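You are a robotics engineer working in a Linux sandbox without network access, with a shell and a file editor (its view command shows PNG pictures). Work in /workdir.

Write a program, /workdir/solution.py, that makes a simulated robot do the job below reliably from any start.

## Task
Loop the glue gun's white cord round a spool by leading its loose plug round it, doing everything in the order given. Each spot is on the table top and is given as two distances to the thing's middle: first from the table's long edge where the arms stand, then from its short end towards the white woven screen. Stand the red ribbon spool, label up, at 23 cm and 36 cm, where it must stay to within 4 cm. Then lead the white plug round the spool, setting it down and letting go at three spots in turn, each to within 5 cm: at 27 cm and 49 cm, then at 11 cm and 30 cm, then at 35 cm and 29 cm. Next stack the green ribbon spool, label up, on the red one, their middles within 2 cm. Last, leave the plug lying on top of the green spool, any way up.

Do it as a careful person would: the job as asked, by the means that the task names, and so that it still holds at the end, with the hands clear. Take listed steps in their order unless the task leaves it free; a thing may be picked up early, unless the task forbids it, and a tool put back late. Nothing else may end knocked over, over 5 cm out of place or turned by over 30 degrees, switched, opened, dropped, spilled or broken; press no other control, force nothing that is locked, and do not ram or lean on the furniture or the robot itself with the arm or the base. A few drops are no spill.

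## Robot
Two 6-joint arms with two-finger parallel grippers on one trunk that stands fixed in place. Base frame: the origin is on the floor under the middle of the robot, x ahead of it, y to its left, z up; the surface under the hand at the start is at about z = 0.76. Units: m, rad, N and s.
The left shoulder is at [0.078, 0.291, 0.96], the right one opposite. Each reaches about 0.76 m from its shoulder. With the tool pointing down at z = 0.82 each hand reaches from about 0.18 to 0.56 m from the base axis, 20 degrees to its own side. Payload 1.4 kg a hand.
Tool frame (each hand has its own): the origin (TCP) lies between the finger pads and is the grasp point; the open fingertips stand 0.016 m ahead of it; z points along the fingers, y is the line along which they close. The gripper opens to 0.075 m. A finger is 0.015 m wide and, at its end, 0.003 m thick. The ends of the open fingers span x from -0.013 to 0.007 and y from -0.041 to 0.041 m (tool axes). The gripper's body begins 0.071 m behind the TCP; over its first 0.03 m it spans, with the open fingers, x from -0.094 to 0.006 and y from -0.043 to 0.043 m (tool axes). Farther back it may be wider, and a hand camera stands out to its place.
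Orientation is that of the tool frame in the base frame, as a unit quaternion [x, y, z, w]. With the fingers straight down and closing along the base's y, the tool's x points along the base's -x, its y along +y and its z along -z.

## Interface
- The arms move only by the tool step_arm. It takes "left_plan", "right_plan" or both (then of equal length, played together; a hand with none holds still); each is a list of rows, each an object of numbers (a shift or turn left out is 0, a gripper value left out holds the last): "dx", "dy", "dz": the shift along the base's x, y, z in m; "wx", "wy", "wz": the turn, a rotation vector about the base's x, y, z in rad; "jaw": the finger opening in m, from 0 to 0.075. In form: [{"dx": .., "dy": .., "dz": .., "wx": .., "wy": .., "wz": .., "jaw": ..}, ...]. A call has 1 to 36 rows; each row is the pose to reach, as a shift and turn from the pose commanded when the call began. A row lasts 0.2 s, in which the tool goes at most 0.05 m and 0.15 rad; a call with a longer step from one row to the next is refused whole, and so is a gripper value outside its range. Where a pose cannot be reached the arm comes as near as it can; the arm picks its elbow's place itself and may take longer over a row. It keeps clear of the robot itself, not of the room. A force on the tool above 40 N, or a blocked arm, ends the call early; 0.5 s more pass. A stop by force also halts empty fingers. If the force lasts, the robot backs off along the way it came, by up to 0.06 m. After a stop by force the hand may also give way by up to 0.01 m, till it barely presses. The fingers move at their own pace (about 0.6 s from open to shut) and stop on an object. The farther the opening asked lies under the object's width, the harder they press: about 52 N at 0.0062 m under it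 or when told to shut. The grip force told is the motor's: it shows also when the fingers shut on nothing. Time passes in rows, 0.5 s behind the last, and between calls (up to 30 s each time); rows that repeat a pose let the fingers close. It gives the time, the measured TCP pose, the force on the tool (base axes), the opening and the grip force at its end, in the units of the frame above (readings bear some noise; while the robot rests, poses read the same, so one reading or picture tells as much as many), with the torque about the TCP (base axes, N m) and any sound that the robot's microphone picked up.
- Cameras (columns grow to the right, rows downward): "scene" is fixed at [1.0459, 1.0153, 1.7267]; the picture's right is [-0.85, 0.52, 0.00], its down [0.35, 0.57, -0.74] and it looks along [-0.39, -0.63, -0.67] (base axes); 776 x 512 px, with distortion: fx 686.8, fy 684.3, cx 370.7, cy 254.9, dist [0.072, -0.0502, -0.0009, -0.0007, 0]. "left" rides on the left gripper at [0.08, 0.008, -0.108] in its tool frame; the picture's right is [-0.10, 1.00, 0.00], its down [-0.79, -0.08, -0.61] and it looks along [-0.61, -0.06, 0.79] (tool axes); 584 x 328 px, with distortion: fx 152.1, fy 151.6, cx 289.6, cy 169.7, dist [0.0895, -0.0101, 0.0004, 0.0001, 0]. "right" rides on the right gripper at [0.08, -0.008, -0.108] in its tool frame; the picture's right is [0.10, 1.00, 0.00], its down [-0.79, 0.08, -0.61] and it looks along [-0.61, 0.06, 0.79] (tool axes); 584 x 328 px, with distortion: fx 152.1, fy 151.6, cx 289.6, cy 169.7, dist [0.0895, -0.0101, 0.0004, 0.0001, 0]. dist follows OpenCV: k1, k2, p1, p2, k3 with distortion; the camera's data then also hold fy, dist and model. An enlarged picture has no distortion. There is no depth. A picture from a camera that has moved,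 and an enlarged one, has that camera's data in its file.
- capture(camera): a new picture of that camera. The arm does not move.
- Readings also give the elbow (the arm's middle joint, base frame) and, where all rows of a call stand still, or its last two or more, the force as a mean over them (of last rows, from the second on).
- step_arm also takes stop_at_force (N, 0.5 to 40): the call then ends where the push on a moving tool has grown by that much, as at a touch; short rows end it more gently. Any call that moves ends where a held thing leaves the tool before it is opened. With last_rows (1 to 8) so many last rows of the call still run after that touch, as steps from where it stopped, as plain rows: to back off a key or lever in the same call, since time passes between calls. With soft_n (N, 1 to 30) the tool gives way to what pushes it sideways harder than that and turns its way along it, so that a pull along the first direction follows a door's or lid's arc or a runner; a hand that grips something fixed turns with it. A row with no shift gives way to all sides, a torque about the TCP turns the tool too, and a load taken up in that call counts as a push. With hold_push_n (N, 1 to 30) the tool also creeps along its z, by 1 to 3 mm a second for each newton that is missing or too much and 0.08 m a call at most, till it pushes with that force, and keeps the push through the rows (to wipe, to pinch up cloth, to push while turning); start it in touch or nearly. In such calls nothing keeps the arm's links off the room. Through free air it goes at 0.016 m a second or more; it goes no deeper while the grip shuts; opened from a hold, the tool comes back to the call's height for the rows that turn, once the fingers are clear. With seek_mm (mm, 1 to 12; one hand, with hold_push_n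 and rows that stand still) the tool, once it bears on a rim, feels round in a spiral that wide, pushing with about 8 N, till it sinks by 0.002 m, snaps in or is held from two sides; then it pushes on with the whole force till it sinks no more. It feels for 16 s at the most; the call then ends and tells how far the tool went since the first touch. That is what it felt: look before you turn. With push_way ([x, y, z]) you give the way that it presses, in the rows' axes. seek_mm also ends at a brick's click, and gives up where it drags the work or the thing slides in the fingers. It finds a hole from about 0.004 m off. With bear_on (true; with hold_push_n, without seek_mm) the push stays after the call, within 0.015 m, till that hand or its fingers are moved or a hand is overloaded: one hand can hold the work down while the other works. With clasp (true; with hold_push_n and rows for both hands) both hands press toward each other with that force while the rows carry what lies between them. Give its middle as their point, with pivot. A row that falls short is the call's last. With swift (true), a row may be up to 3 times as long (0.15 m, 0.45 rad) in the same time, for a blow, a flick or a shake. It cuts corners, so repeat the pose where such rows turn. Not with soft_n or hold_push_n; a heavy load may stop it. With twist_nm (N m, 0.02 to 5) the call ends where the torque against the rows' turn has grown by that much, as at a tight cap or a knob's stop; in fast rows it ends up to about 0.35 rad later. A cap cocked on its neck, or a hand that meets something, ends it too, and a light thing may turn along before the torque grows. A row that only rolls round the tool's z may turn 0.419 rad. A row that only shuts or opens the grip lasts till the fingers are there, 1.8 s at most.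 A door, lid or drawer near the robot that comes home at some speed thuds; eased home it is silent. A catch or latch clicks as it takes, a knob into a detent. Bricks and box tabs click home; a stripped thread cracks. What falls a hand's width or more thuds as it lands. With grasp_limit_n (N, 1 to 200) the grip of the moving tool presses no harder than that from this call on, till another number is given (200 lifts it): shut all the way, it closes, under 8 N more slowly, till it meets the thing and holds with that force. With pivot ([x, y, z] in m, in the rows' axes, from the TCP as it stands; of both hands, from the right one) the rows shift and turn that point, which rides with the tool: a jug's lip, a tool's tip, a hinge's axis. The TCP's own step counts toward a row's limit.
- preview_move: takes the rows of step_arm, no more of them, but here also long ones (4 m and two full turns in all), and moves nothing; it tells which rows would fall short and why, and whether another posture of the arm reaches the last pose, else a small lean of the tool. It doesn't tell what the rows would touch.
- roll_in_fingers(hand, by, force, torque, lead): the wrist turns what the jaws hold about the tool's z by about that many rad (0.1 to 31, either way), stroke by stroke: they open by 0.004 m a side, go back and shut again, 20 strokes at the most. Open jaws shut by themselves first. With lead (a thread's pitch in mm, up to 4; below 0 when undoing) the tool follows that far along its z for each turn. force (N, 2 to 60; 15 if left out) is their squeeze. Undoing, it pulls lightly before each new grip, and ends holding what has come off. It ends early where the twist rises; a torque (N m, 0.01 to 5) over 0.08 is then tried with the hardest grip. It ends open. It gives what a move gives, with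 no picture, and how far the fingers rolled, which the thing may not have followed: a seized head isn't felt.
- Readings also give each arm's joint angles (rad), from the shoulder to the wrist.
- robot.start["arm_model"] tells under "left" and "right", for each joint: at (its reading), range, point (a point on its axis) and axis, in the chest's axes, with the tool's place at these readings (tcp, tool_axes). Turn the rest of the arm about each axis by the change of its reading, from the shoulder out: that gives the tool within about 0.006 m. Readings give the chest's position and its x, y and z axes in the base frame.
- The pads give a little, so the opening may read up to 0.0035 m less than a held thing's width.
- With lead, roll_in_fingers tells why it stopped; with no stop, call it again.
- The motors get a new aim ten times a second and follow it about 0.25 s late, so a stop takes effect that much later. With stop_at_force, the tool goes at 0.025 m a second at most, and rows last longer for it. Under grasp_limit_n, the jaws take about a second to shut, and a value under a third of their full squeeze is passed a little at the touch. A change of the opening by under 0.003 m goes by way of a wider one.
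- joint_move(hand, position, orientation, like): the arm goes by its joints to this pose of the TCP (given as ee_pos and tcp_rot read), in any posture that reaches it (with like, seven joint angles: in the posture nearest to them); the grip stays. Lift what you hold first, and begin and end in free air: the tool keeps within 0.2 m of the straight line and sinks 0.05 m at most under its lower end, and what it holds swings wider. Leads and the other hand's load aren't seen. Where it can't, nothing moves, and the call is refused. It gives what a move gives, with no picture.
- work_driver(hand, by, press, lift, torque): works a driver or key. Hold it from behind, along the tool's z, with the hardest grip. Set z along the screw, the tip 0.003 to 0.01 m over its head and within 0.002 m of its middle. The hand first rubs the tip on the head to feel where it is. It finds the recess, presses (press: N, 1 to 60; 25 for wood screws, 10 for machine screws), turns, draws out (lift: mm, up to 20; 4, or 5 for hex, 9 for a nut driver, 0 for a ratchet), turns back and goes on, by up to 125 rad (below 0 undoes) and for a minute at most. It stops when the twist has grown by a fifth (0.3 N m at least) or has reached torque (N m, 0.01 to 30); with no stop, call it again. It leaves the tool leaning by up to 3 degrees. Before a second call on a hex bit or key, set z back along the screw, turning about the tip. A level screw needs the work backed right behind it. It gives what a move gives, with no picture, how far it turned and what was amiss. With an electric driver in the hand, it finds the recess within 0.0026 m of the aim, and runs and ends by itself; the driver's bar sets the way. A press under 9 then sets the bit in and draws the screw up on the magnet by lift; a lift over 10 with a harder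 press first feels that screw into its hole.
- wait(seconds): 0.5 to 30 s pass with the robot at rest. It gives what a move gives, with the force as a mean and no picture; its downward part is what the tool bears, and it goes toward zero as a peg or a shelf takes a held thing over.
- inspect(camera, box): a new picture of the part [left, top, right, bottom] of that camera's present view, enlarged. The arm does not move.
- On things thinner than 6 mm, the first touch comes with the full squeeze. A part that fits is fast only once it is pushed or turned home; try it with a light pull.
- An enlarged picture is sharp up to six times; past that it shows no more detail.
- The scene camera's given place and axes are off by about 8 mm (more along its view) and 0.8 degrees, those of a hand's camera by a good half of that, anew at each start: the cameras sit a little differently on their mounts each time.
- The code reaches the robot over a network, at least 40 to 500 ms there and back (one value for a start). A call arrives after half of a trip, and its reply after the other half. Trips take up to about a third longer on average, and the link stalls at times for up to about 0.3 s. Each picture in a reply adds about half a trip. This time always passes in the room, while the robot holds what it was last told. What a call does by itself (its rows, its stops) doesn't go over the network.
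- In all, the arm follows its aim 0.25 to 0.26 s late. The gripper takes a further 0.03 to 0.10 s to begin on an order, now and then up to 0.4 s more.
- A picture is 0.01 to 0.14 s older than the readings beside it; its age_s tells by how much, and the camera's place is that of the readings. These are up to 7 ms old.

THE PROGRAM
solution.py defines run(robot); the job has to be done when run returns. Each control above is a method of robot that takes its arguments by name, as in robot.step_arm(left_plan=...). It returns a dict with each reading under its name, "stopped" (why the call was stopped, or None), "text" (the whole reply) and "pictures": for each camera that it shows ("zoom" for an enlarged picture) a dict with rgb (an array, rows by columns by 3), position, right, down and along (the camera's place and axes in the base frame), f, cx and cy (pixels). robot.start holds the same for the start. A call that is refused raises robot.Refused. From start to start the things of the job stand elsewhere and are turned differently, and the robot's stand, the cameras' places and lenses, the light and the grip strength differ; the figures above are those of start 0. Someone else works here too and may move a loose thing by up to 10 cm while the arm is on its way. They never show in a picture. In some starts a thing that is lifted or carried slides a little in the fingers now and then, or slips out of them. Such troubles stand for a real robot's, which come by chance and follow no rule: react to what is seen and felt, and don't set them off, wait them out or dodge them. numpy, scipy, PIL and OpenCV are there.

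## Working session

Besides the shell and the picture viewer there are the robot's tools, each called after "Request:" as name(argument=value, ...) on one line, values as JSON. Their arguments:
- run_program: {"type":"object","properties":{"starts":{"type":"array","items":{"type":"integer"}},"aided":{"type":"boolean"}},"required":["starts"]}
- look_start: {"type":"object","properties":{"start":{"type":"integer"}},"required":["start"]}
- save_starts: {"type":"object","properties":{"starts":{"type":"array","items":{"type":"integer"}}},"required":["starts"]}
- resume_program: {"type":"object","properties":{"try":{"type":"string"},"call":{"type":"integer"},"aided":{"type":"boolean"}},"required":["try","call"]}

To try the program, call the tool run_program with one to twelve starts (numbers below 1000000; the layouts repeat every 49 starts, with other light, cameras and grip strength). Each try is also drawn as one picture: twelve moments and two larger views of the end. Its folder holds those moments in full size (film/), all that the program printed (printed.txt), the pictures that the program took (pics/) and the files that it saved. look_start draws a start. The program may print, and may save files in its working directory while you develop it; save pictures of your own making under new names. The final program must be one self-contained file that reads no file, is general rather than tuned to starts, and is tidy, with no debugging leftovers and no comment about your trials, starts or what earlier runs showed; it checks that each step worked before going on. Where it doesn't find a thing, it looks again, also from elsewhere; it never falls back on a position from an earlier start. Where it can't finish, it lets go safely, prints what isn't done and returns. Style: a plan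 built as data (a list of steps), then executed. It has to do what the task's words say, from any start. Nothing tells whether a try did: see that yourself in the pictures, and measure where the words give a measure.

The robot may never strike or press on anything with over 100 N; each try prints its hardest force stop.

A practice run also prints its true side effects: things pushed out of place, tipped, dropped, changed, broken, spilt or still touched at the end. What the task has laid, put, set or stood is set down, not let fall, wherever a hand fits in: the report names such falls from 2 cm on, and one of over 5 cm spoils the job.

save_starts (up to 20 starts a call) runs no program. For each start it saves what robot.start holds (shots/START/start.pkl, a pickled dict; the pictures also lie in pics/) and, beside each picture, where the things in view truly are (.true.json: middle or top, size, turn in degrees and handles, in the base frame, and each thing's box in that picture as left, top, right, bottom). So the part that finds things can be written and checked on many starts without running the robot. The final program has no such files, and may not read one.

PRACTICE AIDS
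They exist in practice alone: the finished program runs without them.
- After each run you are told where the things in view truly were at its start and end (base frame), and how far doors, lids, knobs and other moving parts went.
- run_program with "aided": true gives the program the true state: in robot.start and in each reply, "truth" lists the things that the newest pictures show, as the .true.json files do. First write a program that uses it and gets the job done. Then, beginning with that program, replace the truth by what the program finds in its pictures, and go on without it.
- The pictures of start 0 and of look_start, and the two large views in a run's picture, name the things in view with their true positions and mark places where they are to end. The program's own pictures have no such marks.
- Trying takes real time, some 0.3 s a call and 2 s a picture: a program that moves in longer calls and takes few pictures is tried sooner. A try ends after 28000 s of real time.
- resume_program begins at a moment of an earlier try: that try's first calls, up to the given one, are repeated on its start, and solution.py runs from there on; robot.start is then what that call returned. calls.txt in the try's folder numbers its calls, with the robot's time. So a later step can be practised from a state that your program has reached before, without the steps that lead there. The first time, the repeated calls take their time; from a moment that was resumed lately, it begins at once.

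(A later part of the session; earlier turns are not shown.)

```bash
cd /workdir && cat src/a_head.py src/d_arm.py && cat build.sh dev/x.py dev/rec.py
```

```text
"""Loop the glue gun's cord round the red spool, stack the green spool on it and lay the plug on top."""
from collections import namedtuple

import cv2
import numpy as np
from scipy import ndimage
from scipy.spatial.transform import Rotation

UP = np.array([0.0, 0.0, 1.0])
FLAT = np.array([1.0, 1.0, 0.0])
TABLE_Z = 0.76
TRAVEL_Z = 0.895  # the hand's lowest point stays above this between places
PLINTH_X, PLINTH_Z = 0.152, 0.845  # the front and the top of the robot's own plinth

# Sizes of the things, in metres.
SPOOL_RADIUS, RIBBON_RADIUS, LABEL_RADIUS, SPOOL_HEIGHT = 0.035, 0.031, 0.028, 0.034
OTHER_COLOUR = {"red": "green", "green": "red"}

# The hand, in its tool frame.
OPEN = 0.075
FINGERTIP = np.array([0.007, 0.0, 0.016])


def unit(v):
    return v / np.linalg.norm(v, axis=-1, keepdims=True)


def gap(a, b):
    """Distance between places, seen from above."""
    return np.linalg.norm((np.asarray(a) - b)[..., :2], axis=-1)


def gap_to_way(point, start, end):
    """Distance from a place to a straight way, seen from above."""
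    return gap(np.linspace(start, end, 40), point).min()


def angle_between(a, b):
    return Rotation.from_matrix(a @ b.T).magnitude()


def grid(*values):
    """All combinations of the values, as one flat array for each."""
    return [part.ravel() for part in np.meshgrid(*values)]


def at_height(point, z):
    return np.array([point[0], point[1], z])


def wrap(angle):
    return (angle + np.pi) % (2 * np.pi) - np.pi


def heading(v):
    return np.arctan2(v[..., 1], v[..., 0])


def turn_z(angle):
    return Rotation.from_rotvec(np.outer(angle, UP)).as_matrix().reshape(np.shape(angle) + (3, 3))


# ---------------------------------------------------------------- moving

HAND_BALLS = np.array([(0, 0, 0), (-0.015, 0, -0.04), (-0.07, 0, -0.08), (-0.015, 0, -0.08), (-0.044, 0, -0.12),
                       (0.04, 0, -0.11), (0.08, 0, -0.108)])
BALLS = np.array([0.03, 0.045, 0.08, 0.065, 0.045, 0.02, 0.025, 0.045, 0.05, 0.04, 0.04])


def outside(a, b):
    """Distance from a corner-shaped solid, given the distances beyond its two faces; negative inside it."""
    return np.hypot(np.maximum(a, 0), np.maximum(b, 0)) + np.minimum(np.maximum(a, b), 0)


def tool_rotation(bearing, pitch, yaw, roll):
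    """Tool orientation from the arm's bearing and its wrist angles; all zero is fingers down, camera behind."""
    bearing, pitch, yaw, roll = np.broadcast_arrays(bearing, pitch, yaw, roll)
    lean = Rotation.from_euler("ZYX", np.stack([bearing, -pitch, yaw], -1).reshape(-1, 3)).as_matrix()
    return (lean @ np.diag([-1.0, 1.0, -1.0]) @ turn_z(roll.ravel() * 1.0)).reshape(roll.shape + (3, 3))


def hand_outline(opening):
    """Points on the outside of the fingers, the gripper's body and the camera, in the tool frame."""
    fingers = [(x, side * (opening / 2 + thick), z) for side in (-1, 1)
               for z, thick, xs in ((0.016, 0.003, (-0.013, 0.007)), (-0.01, 0.007, (-0.025, 0.007)),
                                    (-0.04, 0.016, (-0.05, 0.007)), (-0.065, 0.026, (-0.09, -0.04, 0.007)))
               for x in xs]
    camera = [np.array([0.08, 0.0, -0.108]) + d for d in np.r_[np.eye(3), -np.eye(3)] * [0.017, 0.025, 0.017]]
    return np.array(fingers + camera + [(0.04, 0.0, -0.11), (0.006, 0.0, -0.071), (-0.094, 0.0, -0.071)])


def hand_solids(opening):
    """Convex solids that cover the fingers and the gripper's body, in the tool frame."""
    cuts = ((0.017, 0.004, -0.007), (-0.004, 0.008, -0.017), (-0.03, 0.02, -0.035), (-0.052, 0.03, -0.06), (-0.071, 0.03, -0.09))
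    solids = [[(x, y, z) for x in (-0.094, 0.008) for y in (-0.062, 0.062) for z in (-0.06, -0.1)]]
    for side in (-1, 1):
        for pair in zip(cuts, cuts[1:]):
            solids.append([(x, side * (opening / 2 + y), z) for z, thick, back in pair
                           for x in (back, 0.008) for y in (-0.001, thick)])
    return np.array(solids)


class Reach:
    """Closed-form kinematics of one arm, from the robot's own description of it."""

    def __init__(self, model, chest):
        joints = [0, 1, 3, 4, 5, 6]
        points, axes = np.array(model["point"])[joints] + chest, np.array(model["axis"])[joints]
        tcp, rot = np.array(model["tcp"]) + chest, np.array(model["tool_axes"]).T
        wrist = points[5] + axes[5] * ((points[4] - points[5]) @ axes[5])
        self.base = at_height(points[0], points[1, 2])
        self.stand_off = gap(points[1], self.base)
        self.links = np.linalg.norm(np.diff([*points[1:4], wrist], axis=0), axis=1)
        self.wrist = rot.T @ (wrist - tcp)
        ranges = np.array(model["range"])[joints[1:]]
        self.limits = ranges + (self.joints(tcp, rot)[0] - np.array(model["at"])[joints[1:]])[:, None]
        self.limits[3:] = np.diff(ranges[3:]) / 2 * [-1, 1]

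    def wrist_angles(self, pos, rot):
        """Bearing, pitch, yaw and roll, as tool_rotation takes them."""
        z, x = rot[..., 2], rot[..., 0]
        out = unit((pos + rot @ self.wrist - self.base) * FLAT)
        pitch = np.arctan2((z * out).sum(-1), -z[..., 2])
        yaw = np.arcsin(np.clip((z * np.cross(UP, out)).sum(-1), -1, 1))
        back = -out * np.cos(pitch)[..., None] - UP * np.sin(pitch)[..., None]
        roll = np.arctan2((np.cross(back, x) * z).sum(-1), (back * x).sum(-1))
        return np.stack([heading(out), pitch, yaw, roll], -1)

    def joints(self, pos, rot):
        """Shoulder, elbow and the three wrist joints for tool poses, and the span from shoulder to wrist."""
        _, pitch, yaw, roll = np.moveaxis(self.wrist_angles(pos, rot), -1, 0)
        upper, fore, link = self.links
        wrist = pos + rot @ self.wrist
        out = gap(wrist, self.base) - self.stand_off - link * np.sin(pitch)
        rise = wrist[..., 2] - self.base[2] + link * np.cos(pitch)
        span = np.hypot(out, rise)
        bend = np.arccos(np.clip((span ** 2 - upper ** 2 - fore ** 2) / (2 * upper * fore), -1, 1))
        shoulder = np.arctan2(out, rise) - np.arctan2(fore * np.sin(bend), upper + fore * np.cos(bend))
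        return np.stack([shoulder, bend, np.pi - pitch - shoulder - bend, yaw, roll], -1), span

    def spare(self, pos, rot):
        """Reach left over at these tool poses; negative where a pose is out of reach or near a joint's end."""
        q, span = self.joints(pos, rot)
        free = ((q > self.limits[:, 0] + 0.08) & (q < self.limits[:, 1] - 0.08)).all(-1)
        free &= (abs(q[..., 3]) < 0.9) & (span > 0.15)
        return np.where(free, self.links[:2].sum() - span, -1.0)

    def ease(self, pos, rot):
        """These poses, changed as far as the arm's length, its wrist and the robot's body demand."""
        for _ in range(8):
            q, span = self.joints(pos, rot)
            bearing, pitch, yaw, roll = self.wrist_angles(pos, rot).T
            pos = pos + np.outer(np.maximum(0.008 - self.room(pos, rot), 0.0), [0.7, 0.0, 0.3])
            pos = pos - np.maximum(span - self.links[:2].sum() + 0.008, 0.0)[:, None] * turn_z(bearing)[..., 0]
            pitch = pitch + 0.6 * np.clip(q[:, 2] - self.limits[2, 1] + 0.08, 0.0, 0.3)
            rot = tool_rotation(bearing, pitch, np.clip(yaw, -0.95, 0.95), np.clip(roll, *self.limits[4] * 0.97))
        return pos, rot

    def between(self, pos, rot, step):
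        """Poses a row apart on the way from the first of these through the others, turning by the wrist's own angles."""
        places = np.c_[pos, self.wrist_angles(pos, rot)]
        fine = tool_rotation(*np.linspace(places[:-1, 3:], places[1:, 3:], 11).T)
        turns = 10 * np.arccos(np.clip(((fine[:, 1:] * fine[:, :-1]).sum((2, 3)) - 1) / 2, -1, 1)).max(1)
        counts = np.maximum(np.linalg.norm(np.diff(pos, axis=0), axis=1) / step, turns / 0.14).astype(int) + 1
        way = np.concatenate([np.linspace(a, b, count + 1)[1:] for a, b, count in zip(places, places[1:], counts)])
        return way[:, :3], tool_rotation(*way[:, 3:].T)

    def balls(self, pos, rot):
        """Centres of the balls (radii in BALLS) that cover the hand and the forearm at these poses."""
        shoulder = self.joints(pos, rot)[0][..., :1]
        pitch = self.wrist_angles(pos, rot)[..., 1:2]
        wrist = pos + rot @ self.wrist
        out = unit((wrist - self.base) * FLAT)
        elbow = self.base + self.stand_off * out + self.links[0] * (np.sin(shoulder) * out + np.cos(shoulder) * UP)
        joint = wrist - self.links[2] * (np.sin(pitch) * out - np.cos(pitch) * UP)
        arm = np.stack([wrist, joint, 0.67 * joint + 0.33 * elbow, 0.33 * joint + 0.67 * elbow], -2)
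        return np.concatenate([pos[..., None, :] + HAND_BALLS @ np.swapaxes(rot, -1, -2), arm], -2)

    def room(self, pos, rot):
        """How far the hand stays from the robot's plinth and from the foot of its own arm."""
        balls = self.balls(pos, rot)
        plinth = outside(balls[..., 0] - PLINTH_X, balls[..., 2] - PLINTH_Z)
        foot = outside(gap(balls, self.base) - 0.055, balls[..., 2] - self.base[2])
        return np.minimum((np.minimum(plinth, foot) - BALLS).min(-1), gap(pos + rot @ self.wrist, self.base) - 0.06)

    def facing(self, pos, pitch=0.0, roll=0.0):
        """The orientation that leans the fingers outwards by pitch at this place."""
        rot = tool_rotation(heading(pos - self.base), pitch, 0.0, roll)
        return tool_rotation(heading(pos + rot @ self.wrist - self.base), pitch, 0.0, roll)


class Hand:
    """One arm with its gripper and camera."""

    def __init__(self, link, name):
        start = link.robot.start
        self.link, self.name, self.bias = link, name, np.zeros(3)
        self.reach = Reach(start["arm_model"][name], np.array(start["chest position"]))
        self.aim = self.pose()
        self.lens = View(start["pictures"][name])
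        pos, rot = self.aim
        self.mount = rot.T @ (self.lens.position - pos), self.lens.axes @ rot
        self.shifts = []

    def pose(self):
        reading = self.link.reading
        return reading[f"{self.name}_ee_pos"] - self.bias, Rotation.from_quat(reading[f"{self.name}_tcp_rot"]).as_matrix()

    def correct(self, error):
        """Allow from now on for an error in the places that this hand measures."""
        self.bias, self.reach.base = self.bias + error, self.reach.base - error
        self.aim = self.aim[0] - error, self.aim[1]

    def opening(self):
        return self.link.reading[f"{self.name}_opening"]

    def send(self, rows, **options):
        reading = self.link.reading = self.link.robot.step_arm(**{f"{self.name}_plan": rows}, **options)
        return not reading["stopped"] and "out of reach" not in reading["text"]

    def follow(self, poses, step=0.015, jaw=None, ease=False):
        """Move through the poses; False if the move was stopped or fell short."""
        way = self.reach.between(*map(np.array, zip(self.aim, *poses)), step)
        if ease:
            way = self.reach.between(*map(np.array, zip(self.aim, *zip(*self.reach.ease(*way)))), 0.048)
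        way = list(zip(*way))
        way.append(way[-1])
        while way:
            batch, way = way[:36], way[36:]
            pos, rot = map(np.array, zip(*batch))
            values = np.c_[pos - self.aim[0], Rotation.from_matrix(rot @ self.aim[1].T).as_rotvec()]
            grip = {} if jaw is None else {"jaw": jaw}
            done = self.send([dict(zip(("dx", "dy", "dz", "wx", "wy", "wz"), row), **grip) for row in values.tolist()])
            self.aim = batch[-1] if done else self.pose()
            if not done:
                return False
        return True

    def error(self, pos, rot):
        now_pos, now_rot = self.pose()
        return pos - now_pos, Rotation.from_matrix(rot @ now_rot.T)

    def shift(self, by, step=0.01):
        return self.follow([(self.aim[0] + by, self.aim[1])], step)

    def settle(self, pos, rot, tolerance=(0.003, 0.003, 0.003), tries=4):
        """Correct the aim until the readings agree with the pose, within a tolerance along each tool axis."""
        for attempt in range(tries + 1):
            shift, turn = self.error(pos, rot)
            off = abs(shift @ rot) > tolerance
            if not off.any() and turn.magnitude() < 0.04:
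                return True
            aim = self.aim[0] + 0.8 * rot @ (shift @ rot * np.where(off, 1.0, 0.5))
            if attempt == tries or np.linalg.norm(aim - pos) > 0.025:
                return False
            self.follow([(aim, turn.as_matrix() @ self.aim[1])], 0.01)

    def travel(self, pos, rot, jaw=None):
        """Go to a pose, or near it, by way of the free air over the things on the table."""
        def raised(pos, rot):
            lowest = (pos[:, None] + hand_outline(OPEN) @ np.swapaxes(rot, 1, 2))[..., 2].min(1)
            return pos + np.outer(np.maximum(TRAVEL_Z - lowest, 0.0), UP), rot

        if gap(self.aim[0], pos) > 0.04 or self.error(pos, rot)[1].magnitude() > 0.3:
            ends = raised(*map(np.array, zip(self.aim, (pos, rot))))
            over = zip(*raised(*self.reach.between(*ends, 0.04)))
            if not self.follow([next(zip(*ends)), *over], 0.046, jaw, ease=True):
                return False
        return self.follow([(pos, rot)], 0.025, jaw, ease=True)

    def touch_down(self, level, doubt):
        """Lower the hand towards a level until it, or what it holds, bears lightly; returns the height of that."""
        self.shift(UP * min(level + doubt - self.pose()[0][2], 0.0), 0.008)
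        for _ in range(12):
            before = self.pose()[0][2]
            self.shift(-0.004 * UP)
            now = self.pose()[0][2]
            if now < level - 2 * doubt or (before - now < 0.0015 and self.aim[0][2] < now - 0.008):
                break
        note("  down", now - level, before - now, self.aim[0][2] - now)
        self.shift(UP * max(now - 0.003 - self.aim[0][2], 0.0))
        return now

    def set_jaw(self, opening, force=None):
        self.send([{"jaw": opening}] * 2, **({"grasp_limit_n": force} if force else {}))

    def look(self, point=None, radius=None):
        """A picture from the hand camera; enlarged round a point if one is given."""
        pos, rot = self.pose()
        if point is None:
            picture = self.link.robot.capture(camera=self.name)["pictures"][self.name]
        else:
            self.lens.position, self.lens.axes = pos + rot @ self.mount[0], self.mount[1] @ rot.T
            picture = self.link.enlarge(self.name, self.lens, point, radius)
            if self.opening() > 0.05:
                shift = camera_shift(View(picture, -self.bias), pos, rot, self.opening())
                if shift is not None:
                    self.shifts.append(shift)
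        view = View(picture, rot @ np.median(self.shifts or [np.zeros(3)], axis=0) - self.bias)
        view.hide(pos + hand_solids(self.opening()) @ rot.T)
        return view


class Link:
    """The robot and its latest readings."""

    def __init__(self, robot):
        self.robot, self.reading = robot, robot.start

    def enlarge(self, camera, lens, point, radius):
        """An enlarged picture of a ball round the point."""
        sight = unit(point - lens.position)
        side = unit(np.cross(sight, lens.axes[1]))
        pixels = lens.project(point + radius * np.array([side, -side, np.cross(sight, side), np.cross(side, sight)]))
        middle, half = pixels.mean(0), np.ptp(pixels, axis=0) / 2
        half = lens.size / 2 * np.clip((2 * half / lens.size).max(), 1 / 6, 0.9)
        middle = np.clip(middle, half, lens.size - half)
        box = np.r_[np.ceil(middle - half), np.floor(middle + half)].astype(int).tolist()
        return self.robot.inspect(camera=camera, box=box)["pictures"]["zoom"]


#!/bin/bash
# usage: build.sh dev/expN.py
cd /workdir
cat src/a_head.py src/b_view.py $(ls src/c_*.py 2>/dev/null) src/d_arm.py src/e_job.py dev/rec.py "$@" > solution.py
python3 -c "import ast;ast.parse(open('solution.py').read())"

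def rel(j,p): return np.round((np.asarray(p)-_O[0])*100,1)
def pose_text(rot):
    a=Rotation.from_matrix(rot).as_euler('ZXY',degrees=True); return f'{(a[0]+90+180)%360-180:.0f}/{a[1]:.0f}/{a[2]:.0f}'
def note_plug(j,tag,view,p):
    t=_TRUTH.get('plug'); _DATA[-1]['fit']=(tuple(p),tuple(p),0); _DATA[-1]['shift']=view.position-_DATA[-1]['pic']['position']
    note('   '+tag,f'{p.score:.2f}',rel(j,p.centre),pose_text(p.rot),'el%.0f'%np.degrees(np.arcsin(unit(view.position-p.centre)[2])),'|',*([rel(j,t['centre']),(t['yaw']+90+180)%360-180,t['tilt']] if t else []),'i',len(_DATA)-1,'call',j.link.robot.n)
def spools_true(j): return [rel(j,np.array(x['centre'])+[0,0,0.017]) for x in _DATA[-1]['truth'] if x['name']=='ribbon spool' and gap(x['centre'],_O[0])<0.4]
def note_spool(j,hand,colour,top):
    T=spools_true(j); m=None if top is None else rel(j,top)
    note('   spool',colour,hand.name[0],m,'err',*([min((m-t for t in T),key=np.linalg.norm).round(1)] if T and top is not None else []),'i',len(_DATA)-1,'call',j.link.robot.n)
def note_foot(j,foot,found):
    note('   FOOT',None if found is None else np.round((found-foot)*100,1),*spools_true(j),'i',len(_DATA)-1)
def note_way(j,hand,i,pose):
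    sh,tu=hand.error(*pose); note('   WAY',i,hand.name[0],rel(j,hand.pose()[0]),'off',np.round(sh*100,1),round(np.degrees(tu.magnitude())),hand.opening())
def note_held(j,hand):
    note('   HELD',rel(j,hand.pose()[0]),round(hand.opening(),3)); snap(j,_O[1]+'.h')
def snap(j,tag):
    c=View(j.link.robot.start['pictures']['scene']).project(_O[0]+[0.07,-0.05,0.03]).astype(int); w,h=(150,99)
    c=np.clip(c,[w,h],[776-w,512-h]); r=j.link.robot.inspect(camera='scene',box=[int(c[0]-w),int(c[1]-h),int(c[0]+w),int(c[1]+h)]); _DATA[-1]['tag']=tag
    t=_TRUTH.get('plug')
    if t: note(tag,'plug',rel(j,t['centre']),(t['yaw']+270)%360-180,t['tilt'],*[rel(j,x['centre']) for x in r['truth'] if x['name']=='ribbon spool'],'call',j.link.robot.n,'t',j.link.reading['time_s'])
_O=[np.zeros(3),'']
def run(robot):
    robot=_Rec(robot); j=Job(robot)
    f=[t for t in robot.start.get('truth',[]) if t['name']=='craft table far end']
    if f: f=f[0]['top']; _O[0]=np.array([f[0]-0.35+0.23,f[1]+0.22-0.36,TABLE_Z])
    note('origin',_O[0])
    try:
        for tag,(name,step,details) in zip('table find hand match aside red s1 s2 s3 stacked end'.split(),PLAN):
            _O[1]=tag; note('STEP',name,'call',robot.n); step(j,**details)
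            if tag=='table':
                if not f: _O[0]=j.spot(0.23,0.36); note('origin',_O[0])
                note('goal error',rel(j,j.spot(0.23,0.36)))
            if tag=='end': j.clear_hands(); robot.wait(seconds=3)
            if tag in('red','s1','s2','s3','stacked','end'): snap(j,tag)
        note('RESULT done')
    except Unfinished as e: note('UNFINISHED',e); print('UNFINISHED',e); j.clear_hands(); snap(j,'end')
    except Exception: note('CRASH',_tb.format_exc()); print('CRASH')
    finally: _pickle.dump(_DATA,open('data.pkl','wb'))

# ---- development recorder
import pickle as _pickle, traceback as _tb
_LOG=open('log.txt','w'); _DATA=[]; _TRUTH={}
np.set_printoptions(precision=4,suppress=True,linewidth=200)
def note(*a):
    print(*[round(x,4) if isinstance(x,float) else x for x in a],file=_LOG); _LOG.flush()
class _Rec:
    def __init__(s,r): s._r=r; s.start=r.start; s.Refused=r.Refused; s.last=r.start; s.tag=''; s.n=0
    def __getattr__(s,name):
        f=getattr(s._r,name)
        def call(**kw):
            r=f(**kw); s.n+=1
            if 'time_s' in r: s.last=r
            if r.get('stopped'): note('   STOP',name,r['stopped'])
            extra=[l for l in r['text'].split('\n') if 'sound' in l or 'short' in l or 'heard' in l]
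            if extra: note('   TEXT',extra[0][:10],extra[0][-95:])
            for t in r.get('truth') or []:
                if t['name']=='glue gun plug': _TRUTH['plug']=t
            for k,p in r.get('pictures',{}).items():
                cam=kw.get('camera',k); q=dict(p); q['rgb']=None
                q['jpg']=cv2.imencode('.png',p['rgb'])[1]
                _DATA.append(dict(n=s.n,cam=cam,zoom=k=='zoom',tag=_tb.extract_stack()[-4].name+'/'+_tb.extract_stack()[-3].name,pic=q,t=s.last['time_s'],
                    truth=[t for t in r.get('truth') or [] if t['name'] in('glue gun plug','ribbon spool','craft table far end')],
                    pose=None if cam=='scene' else (np.array(s.last[cam+'_ee_pos']),Rotation.from_quat(s.last[cam+'_tcp_rot']).as_matrix()),
                    opening=None if cam=='scene' else s.last[cam+'_opening']))
            return r
        return call
```

```bash
cd /workdir && sed -n 238,300p src/e_job.py
```

```text
        hand.follow([(top + 0.05 * UP, rot)], 0.015)
        return False

    def carry_spool(self, hand, colour, goal, put, base=None):
        """Carry the gripped spool no higher than need be and stand it with its top at goal.

        A spool that it is to stand on is looked at on the way; if that has moved, this one is stood beside it.
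        """
        start, (pos, rot) = self.spools[colour], hand.pose()
        held = rot.T @ (start - pos)
        passed = [top[2] for top, radius in self.obstacles(colour) if gap_to_way(top, start, goal) < radius + 0.055]
        lift = max(start[2], goal[2], *np.add(passed, SPOOL_HEIGHT)) + 0.02 - start[2] + pos[2]
        hand.follow([(at_height(pos, lift), hand.aim[1])], 0.015, ease=True)
        if base and gap(start, goal) > 0.12:
            beside = goal + 0.12 * unit((start - goal) * FLAT)
            if hand.follow([(at_height(beside, lift), put)], 0.02, ease=True):
                top = self.see_spool(hand, base)
                if top is None or gap(top, goal) > 0.03:
                    goal = start
        end = goal - put @ held
        if hand.opening() > SPOOL_RADIUS:
            hand.follow([(at_height(end, lift), put)], 0.02, ease=True)
        if hand.opening() > SPOOL_RADIUS:
            hand.settle(at_height(end, lift), put, (0.003, 0.003, 0.01))
            hand.touch_down(end[2], 0.009)
        hand.set_jaw(OPEN)
        pos, rot = hand.pose()
        self.spools[colour] = at_height(pos + rot @ held, goal[2])
        hand.follow([(hand.aim[0] + 0.075 * UP, hand.aim[1])], 0.012, ease=True)
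        return self.see_spool(hand, colour)

    def stand_spool(self, colour, spot, tolerance):
        """Move a spool until it is seen to stand at a spot; from one hand to the other if neither reaches both ends."""
        goal = self.spot(*spot, SPOOL_HEIGHT)
        for _ in range(8):
            if colour not in self.spools:
                self.search_spool(colour)
            if gap(self.spools[colour], goal) < tolerance and abs(self.spools[colour] - goal)[2] < SPOOL_HEIGHT / 2:
                return
            relays = [self.spot(a, b, SPOOL_HEIGHT) for a in (0.2, 0.12) for b in (0.36, 0.26, 0.46)]
            free = [relay for relay in relays if all(gap(relay, top) > 0.09 for top, _ in self.obstacles())]
            plans = ((target, self.plan_spool(colour, target)) for target in [goal] + free)
            target, plan = next((pair for pair in plans if pair[1]), (None, None))
            if plan is None:
                raise Unfinished(f"the {colour} spool is out of reach")
            hand, take, put = plan
            note("PLAN", colour, hand.name, np.degrees(np.arccos(-take[2, 2])))
            if self.grip_spool(hand, colour, take):
                self.carry_spool(hand, colour, target, put)
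        raise Unfinished(f"the {colour} spool would not stand in its place")

    def stack_offset(self, hand):
        """From the green spool's middle to the red one's under it, seen aslant; None if they don't show so stacked."""
        for back in (0.06, 0.1):
            if "green" not in self.spools or abs(self.spools["green"][2] - STACK_Z) > 0.014:
                return None
            top = self.spools["green"]
            place = top + 0.05 * UP - back * unit((top - hand.reach.base) * FLAT)
            self.take_turn(hand)
            hand.travel(place, hand.reach.facing(place, 0.3), OPEN)
            if self.see_spool(hand, "green") is not None:
                foot = self.spools["green"] - (2 * SPOOL_HEIGHT - 0.003) * UP
                found = measure_foot(hand.look(foot + 0.02 * UP, 0.07), "red", foot)
```

```bash
cd /workdir && cat src/b_view.py src/c_plug.py
```

```text
# ---------------------------------------------------------------- seeing

class View:
    """A picture together with the geometry of the camera that took it."""

    def __init__(self, picture, shift=0.0):
        self.rgb = picture["rgb"].astype(np.float32)
        self.position = np.array(picture["position"]) + shift
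        self.axes = np.array([picture["right"], picture["down"], picture["along"]])
        self.focal = np.array([picture["f"], picture.get("fy", picture["f"])])
        self.centre = np.array([picture["cx"], picture["cy"]])
        self.dist = np.array(picture.get("dist", np.zeros(5)), float)
        self.size = np.array(self.rgb.shape[1::-1])
        self.clear = np.ones(self.rgb.shape[:2], np.uint8)

    def hide(self, solids):
        """Mark what lies behind these convex solids as not shown."""
        for corners in solids:
            cv2.fillConvexPoly(self.clear, cv2.convexHull(self.project(corners).round().astype(np.int32)), 0)

    def project(self, points):
        """Pixels of points in the base frame."""
        local = (points - self.position) @ self.axes.T
        x, y = np.moveaxis(local[..., :2] / np.maximum(local[..., 2:], 1e-4), -1, 0)
        field = np.sum((np.maximum(abs(self.centre), abs(self.size - self.centre)) / self.focal) ** 2)
        r2 = np.minimum(x * x + y * y, min(field, 4.5))
        k1, k2, _, _, k3 = self.dist
        scale = 1 + r2 * (k1 + r2 * (k2 + r2 * k3))
        return np.clip(np.stack([x * scale, y * scale], -1) * self.focal + self.centre, -2e4, 2e4)

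    def rays(self, pixels):
        flat = (np.reshape(pixels, (-1, 1, 2)) - self.centre) / self.focal
        flat = cv2.undistortPoints(flat, np.eye(3), self.dist)[:, 0]
        return unit(np.c_[flat, np.ones(len(flat))] @ self.axes).reshape(np.shape(pixels)[:-1] + (3,))

    def nearest(self, point, guess, doubt):
        """The place on the line of sight through a point that best suits a guess, given its doubt along each axis."""
        sight = point - self.position
        return self.position + sight * ((guess - self.position) @ (sight / doubt ** 2)) / (sight @ (sight / doubt ** 2))

    def sample(self, points):
        """The picture resampled at a grid of points, and which of them it shows."""
        pixels = self.project(points).astype(np.float32)
        shown = cv2.remap(self.clear, pixels, None, cv2.INTER_NEAREST) > 0
        return cv2.remap(self.rgb, pixels, None, cv2.INTER_LINEAR, borderMode=cv2.BORDER_REPLICATE), shown

    def from_above(self, centre, half, step):
        """The level of centre seen from above, rows along x and columns along y: picture, shown, points."""
        x, y = (np.arange(-round(h / step), round(h / step) + 1) * step for h in np.broadcast_to(half, 2))
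        points = centre + np.stack(np.meshgrid(x, y, [0.0], indexing="ij"), -1)[:, :, 0]
        return (*self.sample(points), points)


def blur(image, sigma):
    return cv2.GaussianBlur(image.astype(np.float32), (0, 0), sigma)


def correlate(image, kernel):
    return cv2.filter2D(image.astype(np.float32), -1, kernel.astype(np.float32), borderType=cv2.BORDER_CONSTANT)


def table_colour(view):
    """The colour of the bare table top in this picture."""
    rgb, shown, _ = view.from_above(np.array([0.45, 0.0, TABLE_Z]), (0.2, 0.3), 0.005)
    pixels = rgb[shown] if shown.sum() > 50 else view.rgb.reshape(-1, 3)
    light = pixels.sum(1)
    return np.median(pixels[light >= np.percentile(light, 40)], axis=0)


def find_edge(points, weight, inward, spread=0.2):
    """The straight line through the most edge points, as (point on it, inward normal), or None."""
    best = (0.0, None, None)
    for angle in np.arange(-spread, spread, 0.003):
        normal = turn_z(angle) @ inward
        offsets = points @ normal
        votes, bins = np.histogram(offsets, np.arange(-1.5, 1.5, 0.002), weights=weight)
        votes = ndimage.uniform_filter1d(votes, 3) * 3
        if votes.max() > best[0]:
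            best = (votes.max(), normal, bins[votes.argmax()] + 0.001)
    support, normal, offset = best
    if support < 0.08:
        return None
    on_line = points[abs(points @ normal - offset) < 0.004]
    middle = on_line.mean(0)
    across = np.r_[np.linalg.svd((on_line - middle)[:, :2], full_matrices=False)[2][1], 0.0]
    return middle, across * np.sign(across @ inward), support


def table_edge(view, inward, centre, half):
    """The table top's edge that faces the given way, within half of centre."""
    step = 0.002
    rgb, shown, points = view.from_above(at_height(centre, TABLE_Z), half, step)
    tone = np.log(blur(rgb, 1.0) + 8) - np.log(table_colour(view) + 8)
    light = tone.mean(2)
    like_table = shown & (light > -0.75) & (np.ptp(tone, axis=2) < 0.22)
    axis, sign = int(abs(inward[1])), int(inward.sum())
    rise = sign * np.gradient(light, axis=axis)
    inside = np.roll(ndimage.uniform_filter1d(like_table * 1.0, 13, axis), -9 * sign, axis)
    outside = np.roll(ndimage.uniform_filter1d(light, 9, axis), 6 * sign, axis)
    crest = (rise > 0.035) & (rise >= ndimage.maximum_filter1d(rise, 5, axis))
    crest &= (inside > 0.9) & (outside < np.roll(light, -4 * sign, axis) - 0.2)
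    crest &= ndimage.binary_erosion(shown, iterations=5)
    return find_edge(points[crest], np.full(crest.sum(), step), inward)


def colour_share(rgb, white, colour):
    """How red or green each pixel is, from 0 to 1."""
    r, g, b = np.moveaxis(rgb / white, -1, 0)
    if colour == "red":
        return np.clip(((r - np.maximum(g, b)) / (r + 0.1) - 0.12) / 0.2, 0, 1)
    return np.clip(((g - np.maximum(r, b - 0.03)) / (g + 0.1) - 0.04) / 0.1, 0, 1)


def ring(inner, outer):
    """An averaging kernel over a ring, radii in pixels."""
    n = int(outer) + 2
    radius = np.hypot(*np.mgrid[-n:n + 1, -n:n + 1])
    kernel = np.clip(radius - inner + 0.5, 0, 1) * np.clip(outer - radius + 0.5, 0, 1)
    return kernel / kernel.sum()


def ring_angles(kernel):
    """The direction of each pixel of a kernel from its middle."""
    n = len(kernel) // 2
    return np.arctan2(*np.mgrid[-n:n + 1, -n:n + 1][::-1])


def spot_spool(view, colour, centre, half):
    """Rough middle of the top of the spool of this colour within half of centre, or None."""
    step = 0.003
    rgb, shown, points = view.from_above(centre, half, step)
    share = colour_share(rgb, table_colour(view), colour) * shown
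    score = correlate(share, ring(-1, 0.028 / step)) - 2 * correlate(share, ring(0.075 / step, 0.09 / step))
    best = np.unravel_index(score.argmax(), score.shape)
    return points[best] if score[best] > 0.1 else None


def edge_tensor(rgb, sigma, floor):
    """Strength of edges (0 to 1) times cos and sin of twice their normal's angle."""
    tone = np.log(blur(rgb, sigma) + 10)
    tone = np.dstack([tone.mean(2), 2 * (tone[..., 2] - tone[..., 0])])
    a, b = np.gradient(tone, axis=(0, 1))
    aa, bb, ab = (a * a).sum(2), (b * b).sum(2), (a * b).sum(2)
    norm = aa + bb + floor ** 2
    return (aa - bb) / norm, 2 * ab / norm


def measure_spool(view, colour, guess):
    """Middle of a spool's top from its label and rim, whose size gives the distance; None if they don't show."""
    step, white = 0.0007, table_colour(view)
    rgb, shown, points = view.from_above(guess, 0.075, step)
    cos2, sin2 = (part * shown for part in edge_tensor(rgb, 1.2, 0.02))
    share = (colour_share(rgb, white, colour) - 2 * colour_share(rgb, white, OTHER_COLOUR[colour])) * shown
    best, top = 0.55, None
    for scale in np.arange(0.76, 1.28, 0.012):
        label, rim = LABEL_RADIUS * scale / step, SPOOL_RADIUS * scale / step
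        score = 0.5 * (correlate(share, ring(label - 5, label - 2)) - correlate(abs(share), ring(label + 2, rim - 2)))
        for radius, weight in ((label, 0.7), (rim, 0.3)):
            kernel = ring(radius - 0.7, radius + 0.7)
            angle = 2 * ring_angles(kernel)
            score += weight * (correlate(cos2, kernel * np.cos(angle)) + correlate(sin2, kernel * np.sin(angle)))
        if score.max() > best:
            middle = points[np.unravel_index(score.argmax(), score.shape)]
            best, top = score.max(), view.position + (middle - view.position) / scale
    return top


def measure_foot(view, colour, guess):
    """Middle of a spool's foot on the level of guess, from the near lower edge of its ribbon; None if that is hidden."""
    step = 0.001
    rgb, shown, points = view.from_above(guess, 0.08, step)
    share, score = colour_share(rgb, table_colour(view), colour) * shown, 0.0
    for inner, outer, weight in ((-0.003, 0.0, 1), (0.0, 0.003, -1), (0.003, 0.03, -2)):
        kernel = ring((RIBBON_RADIUS + inner) / step, (RIBBON_RADIUS + outer) / step)
        kernel *= np.cos(ring_angles(kernel) - heading(view.position - guess)) > 0.4
        score = score + weight * correlate(share, kernel / kernel.sum())
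    best = np.unravel_index(score.argmax(), score.shape)
    return points[best] if score[best] > 0.25 else None


def camera_shift(view, pos, rot, opening):
    """How far a hand camera truly sits from its stated place (tool axes), judged by the fingertips; or None."""
    step, n = 0.00025, 28
    middle = pos + rot @ FINGERTIP
    sight = unit(middle - view.position)
    across = unit(rot[:, 1] - sight * (sight @ rot[:, 1]))
    back = np.cross(across, sight) * -np.sign(np.cross(across, sight) @ rot[:, 0])
    rows, cols = np.mgrid[-n:n + 1, -n:n + 1] * step
    tips, strengths = [], []
    for side in (-1, 1):
        nominal = middle + side * rot[:, 1] * (opening / 2 + 0.001)
        a, b = np.mgrid[-90:91, -90:91] * step
        points = nominal + a[..., None] * back + side * b[..., None] * across
        light = np.log(blur(view.sample(points)[0].mean(2), 1.0) + 10)
        inside = (rows > 0) & (cols > -0.0009 - 0.1 * rows) & (cols < 0.0011 + 0.62 * rows)
        outside = ndimage.binary_dilation(inside, iterations=7) & ~inside
        score = correlate(light, outside / outside.sum() - inside / inside.sum())[n:-n, n:-n]
        best = np.unravel_index(score.argmax(), score.shape)
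        tips.append(points[n:-n, n:-n][best])
        strengths.append(score[best])
    apart = tips[1] - tips[0]
    scale = (opening + 0.002) / np.linalg.norm(apart)
    if min(strengths) < 0.5 or abs(scale - 1) > 0.1 or abs(unit(apart) @ back) > 0.04:
        return None
    return rot.T @ (middle - view.position - scale * (np.mean(tips, 0) - view.position))


# The plug's own axes: x across its pins, y along its cord, z from the pins to its back. Origin: its body's middle.
PLUG_HALF, PLUG_ROUND = np.array([0.015, 0.017, 0.011]), 0.006
PIN_PLACE, PIN_RADIUS, PIN_LENGTH = 0.0095, 0.002, 0.019
SLEEVE_RADIUS, SLEEVE_LENGTH, CORD_RADIUS = 0.0042, 0.0155, 0.0019
Plug = namedtuple("Plug", "score centre rot")
PLUG_FAINT, PLUG_SURE = 0.12, 0.24  # the least scores of a plug in one picture and, as a mean, in two

# What a part's outline gains from an edge along it (two layers), pays for its length and gains from a whiter inside.
BODY_WEIGHTS, LEAD_WEIGHTS, PIN_WEIGHTS = np.float32([(1, 1, cost, white, white) for cost, white in
                                                      ((0.48, 0.28), (0.7, 0.68), (0.42, 0.0))])


def plug_rods():
    """The plug as short round rods: middle, direction, radius, length, the two faces they join and weights."""
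    rods = []

    def add(a, b, radius, count, weights, faces=np.zeros((2, 3))):
        a, b = np.array(a), np.array(b)
        for part in (np.arange(count) + 0.5) / count:
            for side in (-1, 1):
                rods.append((a + part * (b - a), side * unit(b - a), radius, np.linalg.norm(b - a) / count, faces, weights))

    core = PLUG_HALF - PLUG_ROUND
    for i in range(3):
        along, u, v = np.roll(np.eye(3), -i, axis=0)
        for faces in np.array([(u, v), (u, -v), (-u, v), (-u, -v)]):
            add((faces.sum(0) - 1.2 * along) * core, (faces.sum(0) + 1.2 * along) * core, PLUG_ROUND, 4, BODY_WEIGHTS, faces)
    root, end = PLUG_HALF[1], PLUG_HALF[1] + SLEEVE_LENGTH
    add((0, root, 0), (0, end, 0), SLEEVE_RADIUS, 3, LEAD_WEIGHTS)
    add((0, end, 0), (0, end + 0.01, 0), CORD_RADIUS, 2, LEAD_WEIGHTS)
    for x in (-PIN_PLACE, PIN_PLACE):
        add((x, 0, -PLUG_HALF[2]), (x, 0, -PLUG_HALF[2] - PIN_LENGTH), PIN_RADIUS, 4, PIN_WEIGHTS)
    return [np.array(part, np.float32) for part in zip(*rods)]


def plug_marks():
    """Points on the body's bare faces and on its rounded creases: place, direction (none on a face), faces."""
    middle, way, radius, _, faces, _ = (part[::4] for part in RODS)
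    marks = [(m + r * unit(f.sum(0)), w, f) for m, w, r, f in zip(middle, way, radius, faces) if f.any()]
    for face in np.array([(1, 0, 0), (-1, 0, 0), (0, -1, 0), (0, 0, 1)]):
        for a, b in np.mgrid[-1:2, -1:2].reshape(2, -1).T:
            inside = 0.8 * (a * np.roll(face, 1) + b * np.roll(face, 2)) * (PLUG_HALF - PLUG_ROUND)
            marks.append((face * PLUG_HALF + inside, np.zeros(3), (face, face)))
    return [np.array(part, np.float32) for part in zip(*marks)]


RODS = plug_rods()
MARKS = plug_marks()


def plug_extent(rot, way):
    """How far plugs so turned reach from their middle in a direction."""
    return (RODS[2] + (way @ rot) @ RODS[0].T).max(-1)


def plug_outline(centre, rot, eye):
    """The outline that plugs at these poses show to the eye: points, directions and visible lengths."""
    middle, way, radius, length, faces, _ = RODS
    rot = rot.astype(np.float32)
    sight = unit((eye - centre).astype(np.float32)[:, None] @ rot - middle)
    normal = np.cross(way, sight)
    lengths = length * np.linalg.norm(normal, axis=-1)
    normal = unit(normal + 1e-9)
    points = middle + radius[:, None] * normal
    lengths *= ((normal * faces[:, 0]).sum(-1) >= 0) & ((normal * faces[:, 1]).sum(-1) >= 0)
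    slabs = (np.float32([-1, 1])[:, None, None, None] * np.float32(PLUG_HALF - 0.002) - points) / (sight + 1e-9)
    behind = (slabs.min(0).max(-1) < slabs.max(0).min(-1)) & (slabs.max(0).min(-1) > 0) & ~faces.any((1, 2))
    back = np.swapaxes(rot, 1, 2)
    return centre[:, None] + points @ back, way @ back, lengths * ~behind


class EdgeMap:
    """The sharp edges and the shading of a view, on a plane through a point and square to the line of sight."""

    STEP = 0.0006

    def __init__(self, view, centre, half):
        self.eye, self.half = view.position, round(half / self.STEP)
        sight = unit(centre - self.eye)
        across = unit(np.cross(view.axes[1], sight))
        self.axes = np.array([across, np.cross(sight, across), sight])
        self.focal = np.linalg.norm(centre - self.eye) / self.STEP
        rows, cols = np.mgrid[-self.half:self.half + 1, -self.half:self.half + 1] * self.STEP
        self.points = centre + cols[..., None] * self.axes[0] + rows[..., None] * self.axes[1]
        rgb, shown = view.sample(self.points)
        r, g, b = np.moveaxis(np.log(rgb + 10), 2, 0)
        green = np.maximum(g - (r + b) / 2 - np.percentile(g - (r + b) / 2, 30) - 0.08, 0)
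        tone = np.dstack([(r + g + b) / 3, b - r - 2 * green])
        fine, middle, coarse = (np.array(np.gradient(blur(tone, sigma), axis=(0, 1))) for sigma in (0.9, 2.0, 4.0))
        b, a = fine * np.clip(1 - (fine * coarse).sum(0) / ((fine * fine).sum(0) + 1e-9), 0, 1)
        aa, bb, ab = (a * a).sum(2), (b * b).sum(2), (a * b).sum(2)
        noise = max(2.5 * np.sqrt(np.median((aa + bb)[shown])), 0.003) if shown.any() else 1.0
        norm = np.maximum(aa + bb, 0.8 * ndimage.maximum_filter(aa + bb, 3)) + noise ** 2
        b, a = middle[..., 1] / np.sqrt((middle[..., 1] ** 2).sum(0) + 0.008 ** 2)
        layers = [(aa - bb) / norm, 2 * ab / norm, np.ones_like(norm), a, b]
        self.sharp = blur(np.where(shown[..., None], np.dstack(layers), [0, 0, 0.8, 0, 0]), 0.55)
        self.soft = blur(self.sharp, 1.5) * np.float32([1.4, 1.4, 1, 1.2, 1.2])
        b, a = middle[..., 0]
        norm = a * a + b * b + 0.007 ** 2
        self.shade = np.dstack([(a * a - b * b) / norm, 2 * a * b / norm, 0.5 - (a * a + b * b) / norm])
        self.shade = (self.shade * shown[..., None]).astype(np.float32)

    def pixels(self, points):
        local = (points - self.eye) @ self.axes.T
        return (local[..., :2] / local[..., 2:] * self.focal + self.half).astype(np.float32)

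    def lines(self, points, ways):
        """Pixels of short lines, and their directions in the map."""
        pixels = self.pixels(points)
        return pixels, heading(self.pixels(points + 0.002 * ways) - pixels)

    @staticmethod
    def factors(angle):
        """What turns the map's layers into the evidence for an outline with this direction."""
        return np.stack([-np.cos(2 * angle), -np.sin(2 * angle), -np.ones_like(angle), np.sin(angle), -np.cos(angle)], -1)

    def outline(self, centre, rot):
        """Pixels along the outlines of plugs at these poses, with their directions and their weights."""
        points, ways, lengths = plug_outline(centre, rot, self.eye)
        kept = np.argsort(-lengths, axis=1)[:, :56]
        poses = np.arange(len(kept))[:, None]
        return (*self.lines(points[poses, kept], ways[poses, kept]), lengths[poses, kept, None] / 0.1 * RODS[5][kept])

    def match(self, centre, rot, soft=False):
        """How well the edges and the shading agree with plugs at these poses."""
        pixels, angle, weights = self.outline(centre, rot)
        found = cv2.remap(self.soft if soft else self.sharp, pixels, None, cv2.INTER_LINEAR)
        score = (found * self.factors(angle) * weights).sum((1, 2))
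        place, way, faces = MARKS
        back = np.swapaxes(rot, 1, 2)
        facing = np.einsum("nk,mfk->nmf", (unit(self.eye - centre)[:, None] @ rot)[:, 0], faces).min(-1)
        pixels, angle = self.lines(centre[:, None] + place @ back, way @ back)
        found = cv2.remap(self.shade, pixels, None, cv2.INTER_LINEAR)
        crease = 0.037 * np.clip(facing / 0.3 - 0.5, 0, 1) * (1 + (found[..., :2] * self.factors(angle)[..., :2]).sum(-1))
        face = 0.058 * np.clip(facing / 0.7 - 0.4, 0, 1) * found[..., 2]
        return score + np.where(way.any(1), crease, face).sum(-1)

    def scan(self, centre, rots, within):
        """For each orientation, the best score of the outline alone and its place within a distance of centre."""
        reach = round(within / self.STEP / 2)
        layers = np.moveaxis(self.sharp @ (self.factors(np.float32(np.arange(24) * np.pi / 12)) * BODY_WEIGHTS).T, 2, 0)
        layers = np.array([blur(ndimage.maximum_filter(layer, 3), 1.0)[::2, ::2] for layer in layers])
        windows = np.lib.stride_tricks.sliding_window_view(layers, (2 * reach + 1,) * 2, (1, 2))
        pixels, angle, weights = self.outline(centre + np.zeros((len(rots), 1)), rots)
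        cols, rows = np.moveaxis(np.clip((pixels / 2).round().astype(int) - reach, 0, windows.shape[1] - 1), 2, 0)
        found, step = [], 2 * np.linalg.norm(centre - self.eye) / self.focal
        for kind, row, col, share, rot in zip((angle * 12 / np.pi).round().astype(int) % 24, rows, cols, weights[..., 0], rots):
            score = np.tensordot(share.astype(np.float32), windows[kind, row, col], 1)
            down, right = np.array(np.unravel_index(score.argmax(), score.shape)) - reach
            found.append(Plug(score.max(), centre + step * (right * self.axes[0] + down * self.axes[1]), rot))
        return found


def refine_plug(edges, plug, level, stages):
    """Improve a pose of the plug by ever finer random trials; poses in which it rests on the level are favoured."""
    def score(centres, rots, soft=False):
        lifted = centres[:, 2] - level - plug_extent(rots, -UP)
        strain = (rots[:, 2, 1] / 0.6) ** 2 + (1 - rots[:, 2, 2]) ** 2 + np.minimum((lifted / 0.011) ** 2, 8)
        return edges.match(centres, rots, soft) - 0.02 * strain

    _, centre, rot = plug
    spread = np.array([0.0012, 0.0012, min(0.055 * edges.focal * edges.STEP, 0.01), 0.17, 0.17, 0.17])
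    for stage in stages:
        steps = np.random.default_rng(stage).standard_normal((80, 6)) * spread * 0.92 ** stage
        frame = np.array([*edges.axes[:2], unit(centre - edges.eye)])
        scores = score(centre + steps[:, :3] @ frame, Rotation.from_rotvec(steps[:, 3:]).as_matrix() @ rot, stage < 6)
        step = steps[np.argsort(-scores)[:6]].mean(0)
        centre, rot = centre + step[:3] @ frame, Rotation.from_rotvec(step[3:]).as_matrix() @ rot
    return Plug(score(centre[None], rot[None])[0], centre, rot)


def best_apart(plugs, count):
    """The best of these poses, leaving out those that are much like a better one."""
    kept = []
    for plug in sorted(plugs, key=lambda plug: -plug.score):
        if len(kept) < count and all(gap(plug.centre, o.centre) > 0.01 or np.trace(plug.rot.T @ o.rot) < 2.65 for o in kept):
            kept.append(plug)
    return kept


def find_plug(view, guess, within, level):
    """The likeliest poses of a plug that rests on a level within a distance of the guess."""
    angles = grid(np.arange(0, 360, 12), (-20, 0, 20, 45), (0, -20, 20, -45, 45, -65, 65, -90, 90, -125, 125, 180))
    rots = Rotation.from_euler("ZXY", np.transpose(angles), degrees=True).as_matrix()
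    doubt, centre = np.array([within / 2, within / 2, 0.008]), guess
    for within, rots, sizes in ((within, rots[::3], [1.0]), (0.012, rots, [0.9, 1.0, 1.1])):
        centre = view.nearest(centre, at_height(guess, level + 0.026), doubt)
        edges = EdgeMap(view, centre, within + 0.055)
        starts = [plug for size in sizes for plug in edges.scan(edges.eye + (centre - edges.eye) / size, rots, within)]
        if len(sizes) == 1:
            starts = [plug._replace(centre=view.nearest(plug.centre, at_height(guess, level + 0.026), doubt)) for plug in starts]
        found = best_apart([refine_plug(edges, plug, level, range(0, 10, 2)) for plug in best_apart(starts, 16)], 4)
        centre = found[0].centre
    found = best_apart([refine_plug(edges, plug, level, range(2, 18)) for plug in found], 4)
    twins = [found[0]._replace(rot=found[0].rot @ twin) for twin in Rotation.create_group("O").as_matrix()]
    twins = best_apart([refine_plug(edges, plug, level, (5, 8, 11)) for plug in twins], 3)
    found += [refine_plug(edges, plug, level, range(2, 18)) for plug in twins]
    return best_apart(found, 3)



def track_plug(view, plug, within, level):
    """The pose of a plug that is turned about as given and lies within a distance of the given place."""
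    edges = EdgeMap(view, plug.centre, within + 0.055)
    rots = Rotation.from_rotvec(0.17 * np.r_[np.zeros((1, 3)), np.eye(3), -np.eye(3)]).as_matrix() @ plug.rot
    starts = [start for size in (0.9, 1.0, 1.1) for start in edges.scan(edges.eye + (plug.centre - edges.eye) / size, rots, within)]
    return best_apart([refine_plug(edges, start, level, range(4, 18)) for start in best_apart(starts, 4)], 1)[0]


def agreed_plug(views, found, level):
    """The pose that suits two views best, given the poses found in each; None if they agree on none."""
    pairs = [(plug, track_plug(views[1], plug, 0.03, level)) for plug in found[0]]
    pairs += [(track_plug(views[0], plug, 0.03, level), plug) for plug in found[1]]
    pairs = [(a, b) for a, b in pairs if min(a.score, b.score) > PLUG_FAINT and angle_between(a.rot, b.rot) < 0.5]
    pair = max(pairs, key=lambda pair: pair[0].score + pair[1].score, default=None)
    if pair is None or pair[0].score + pair[1].score < 2 * PLUG_SURE:
        return None
    scores, centres, rots = map(np.array, zip(*pair))
    rot = Rotation.from_matrix(rots).mean(scores).as_matrix()
    eyes = np.array([view.position for view in views])
    sights = centres - eyes
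    crossing = eyes + sights * np.linalg.lstsq(sights.T * [1, -1], eyes[1] - eyes[0], rcond=None)[0][:, None]
    resting, seen = level + plug_extent(rot, -UP), np.array([crossing[:, 2].mean(), centres[:, 2].mean()])
    height = resting if (abs(seen - resting) < 0.016).any() else np.median([resting, *seen])
    note("     heights", *np.round((np.array([crossing[:, 2].mean(), *centres[:, 2]]) - level - plug_extent(rot, -UP)) * 1000), "miss", np.linalg.norm(crossing[0] - crossing[1]), scores)
    return Plug(scores.mean(), (eyes + sights * (height - eyes[:, 2:]) / sights[:, 2:]).mean(0), rot)
```

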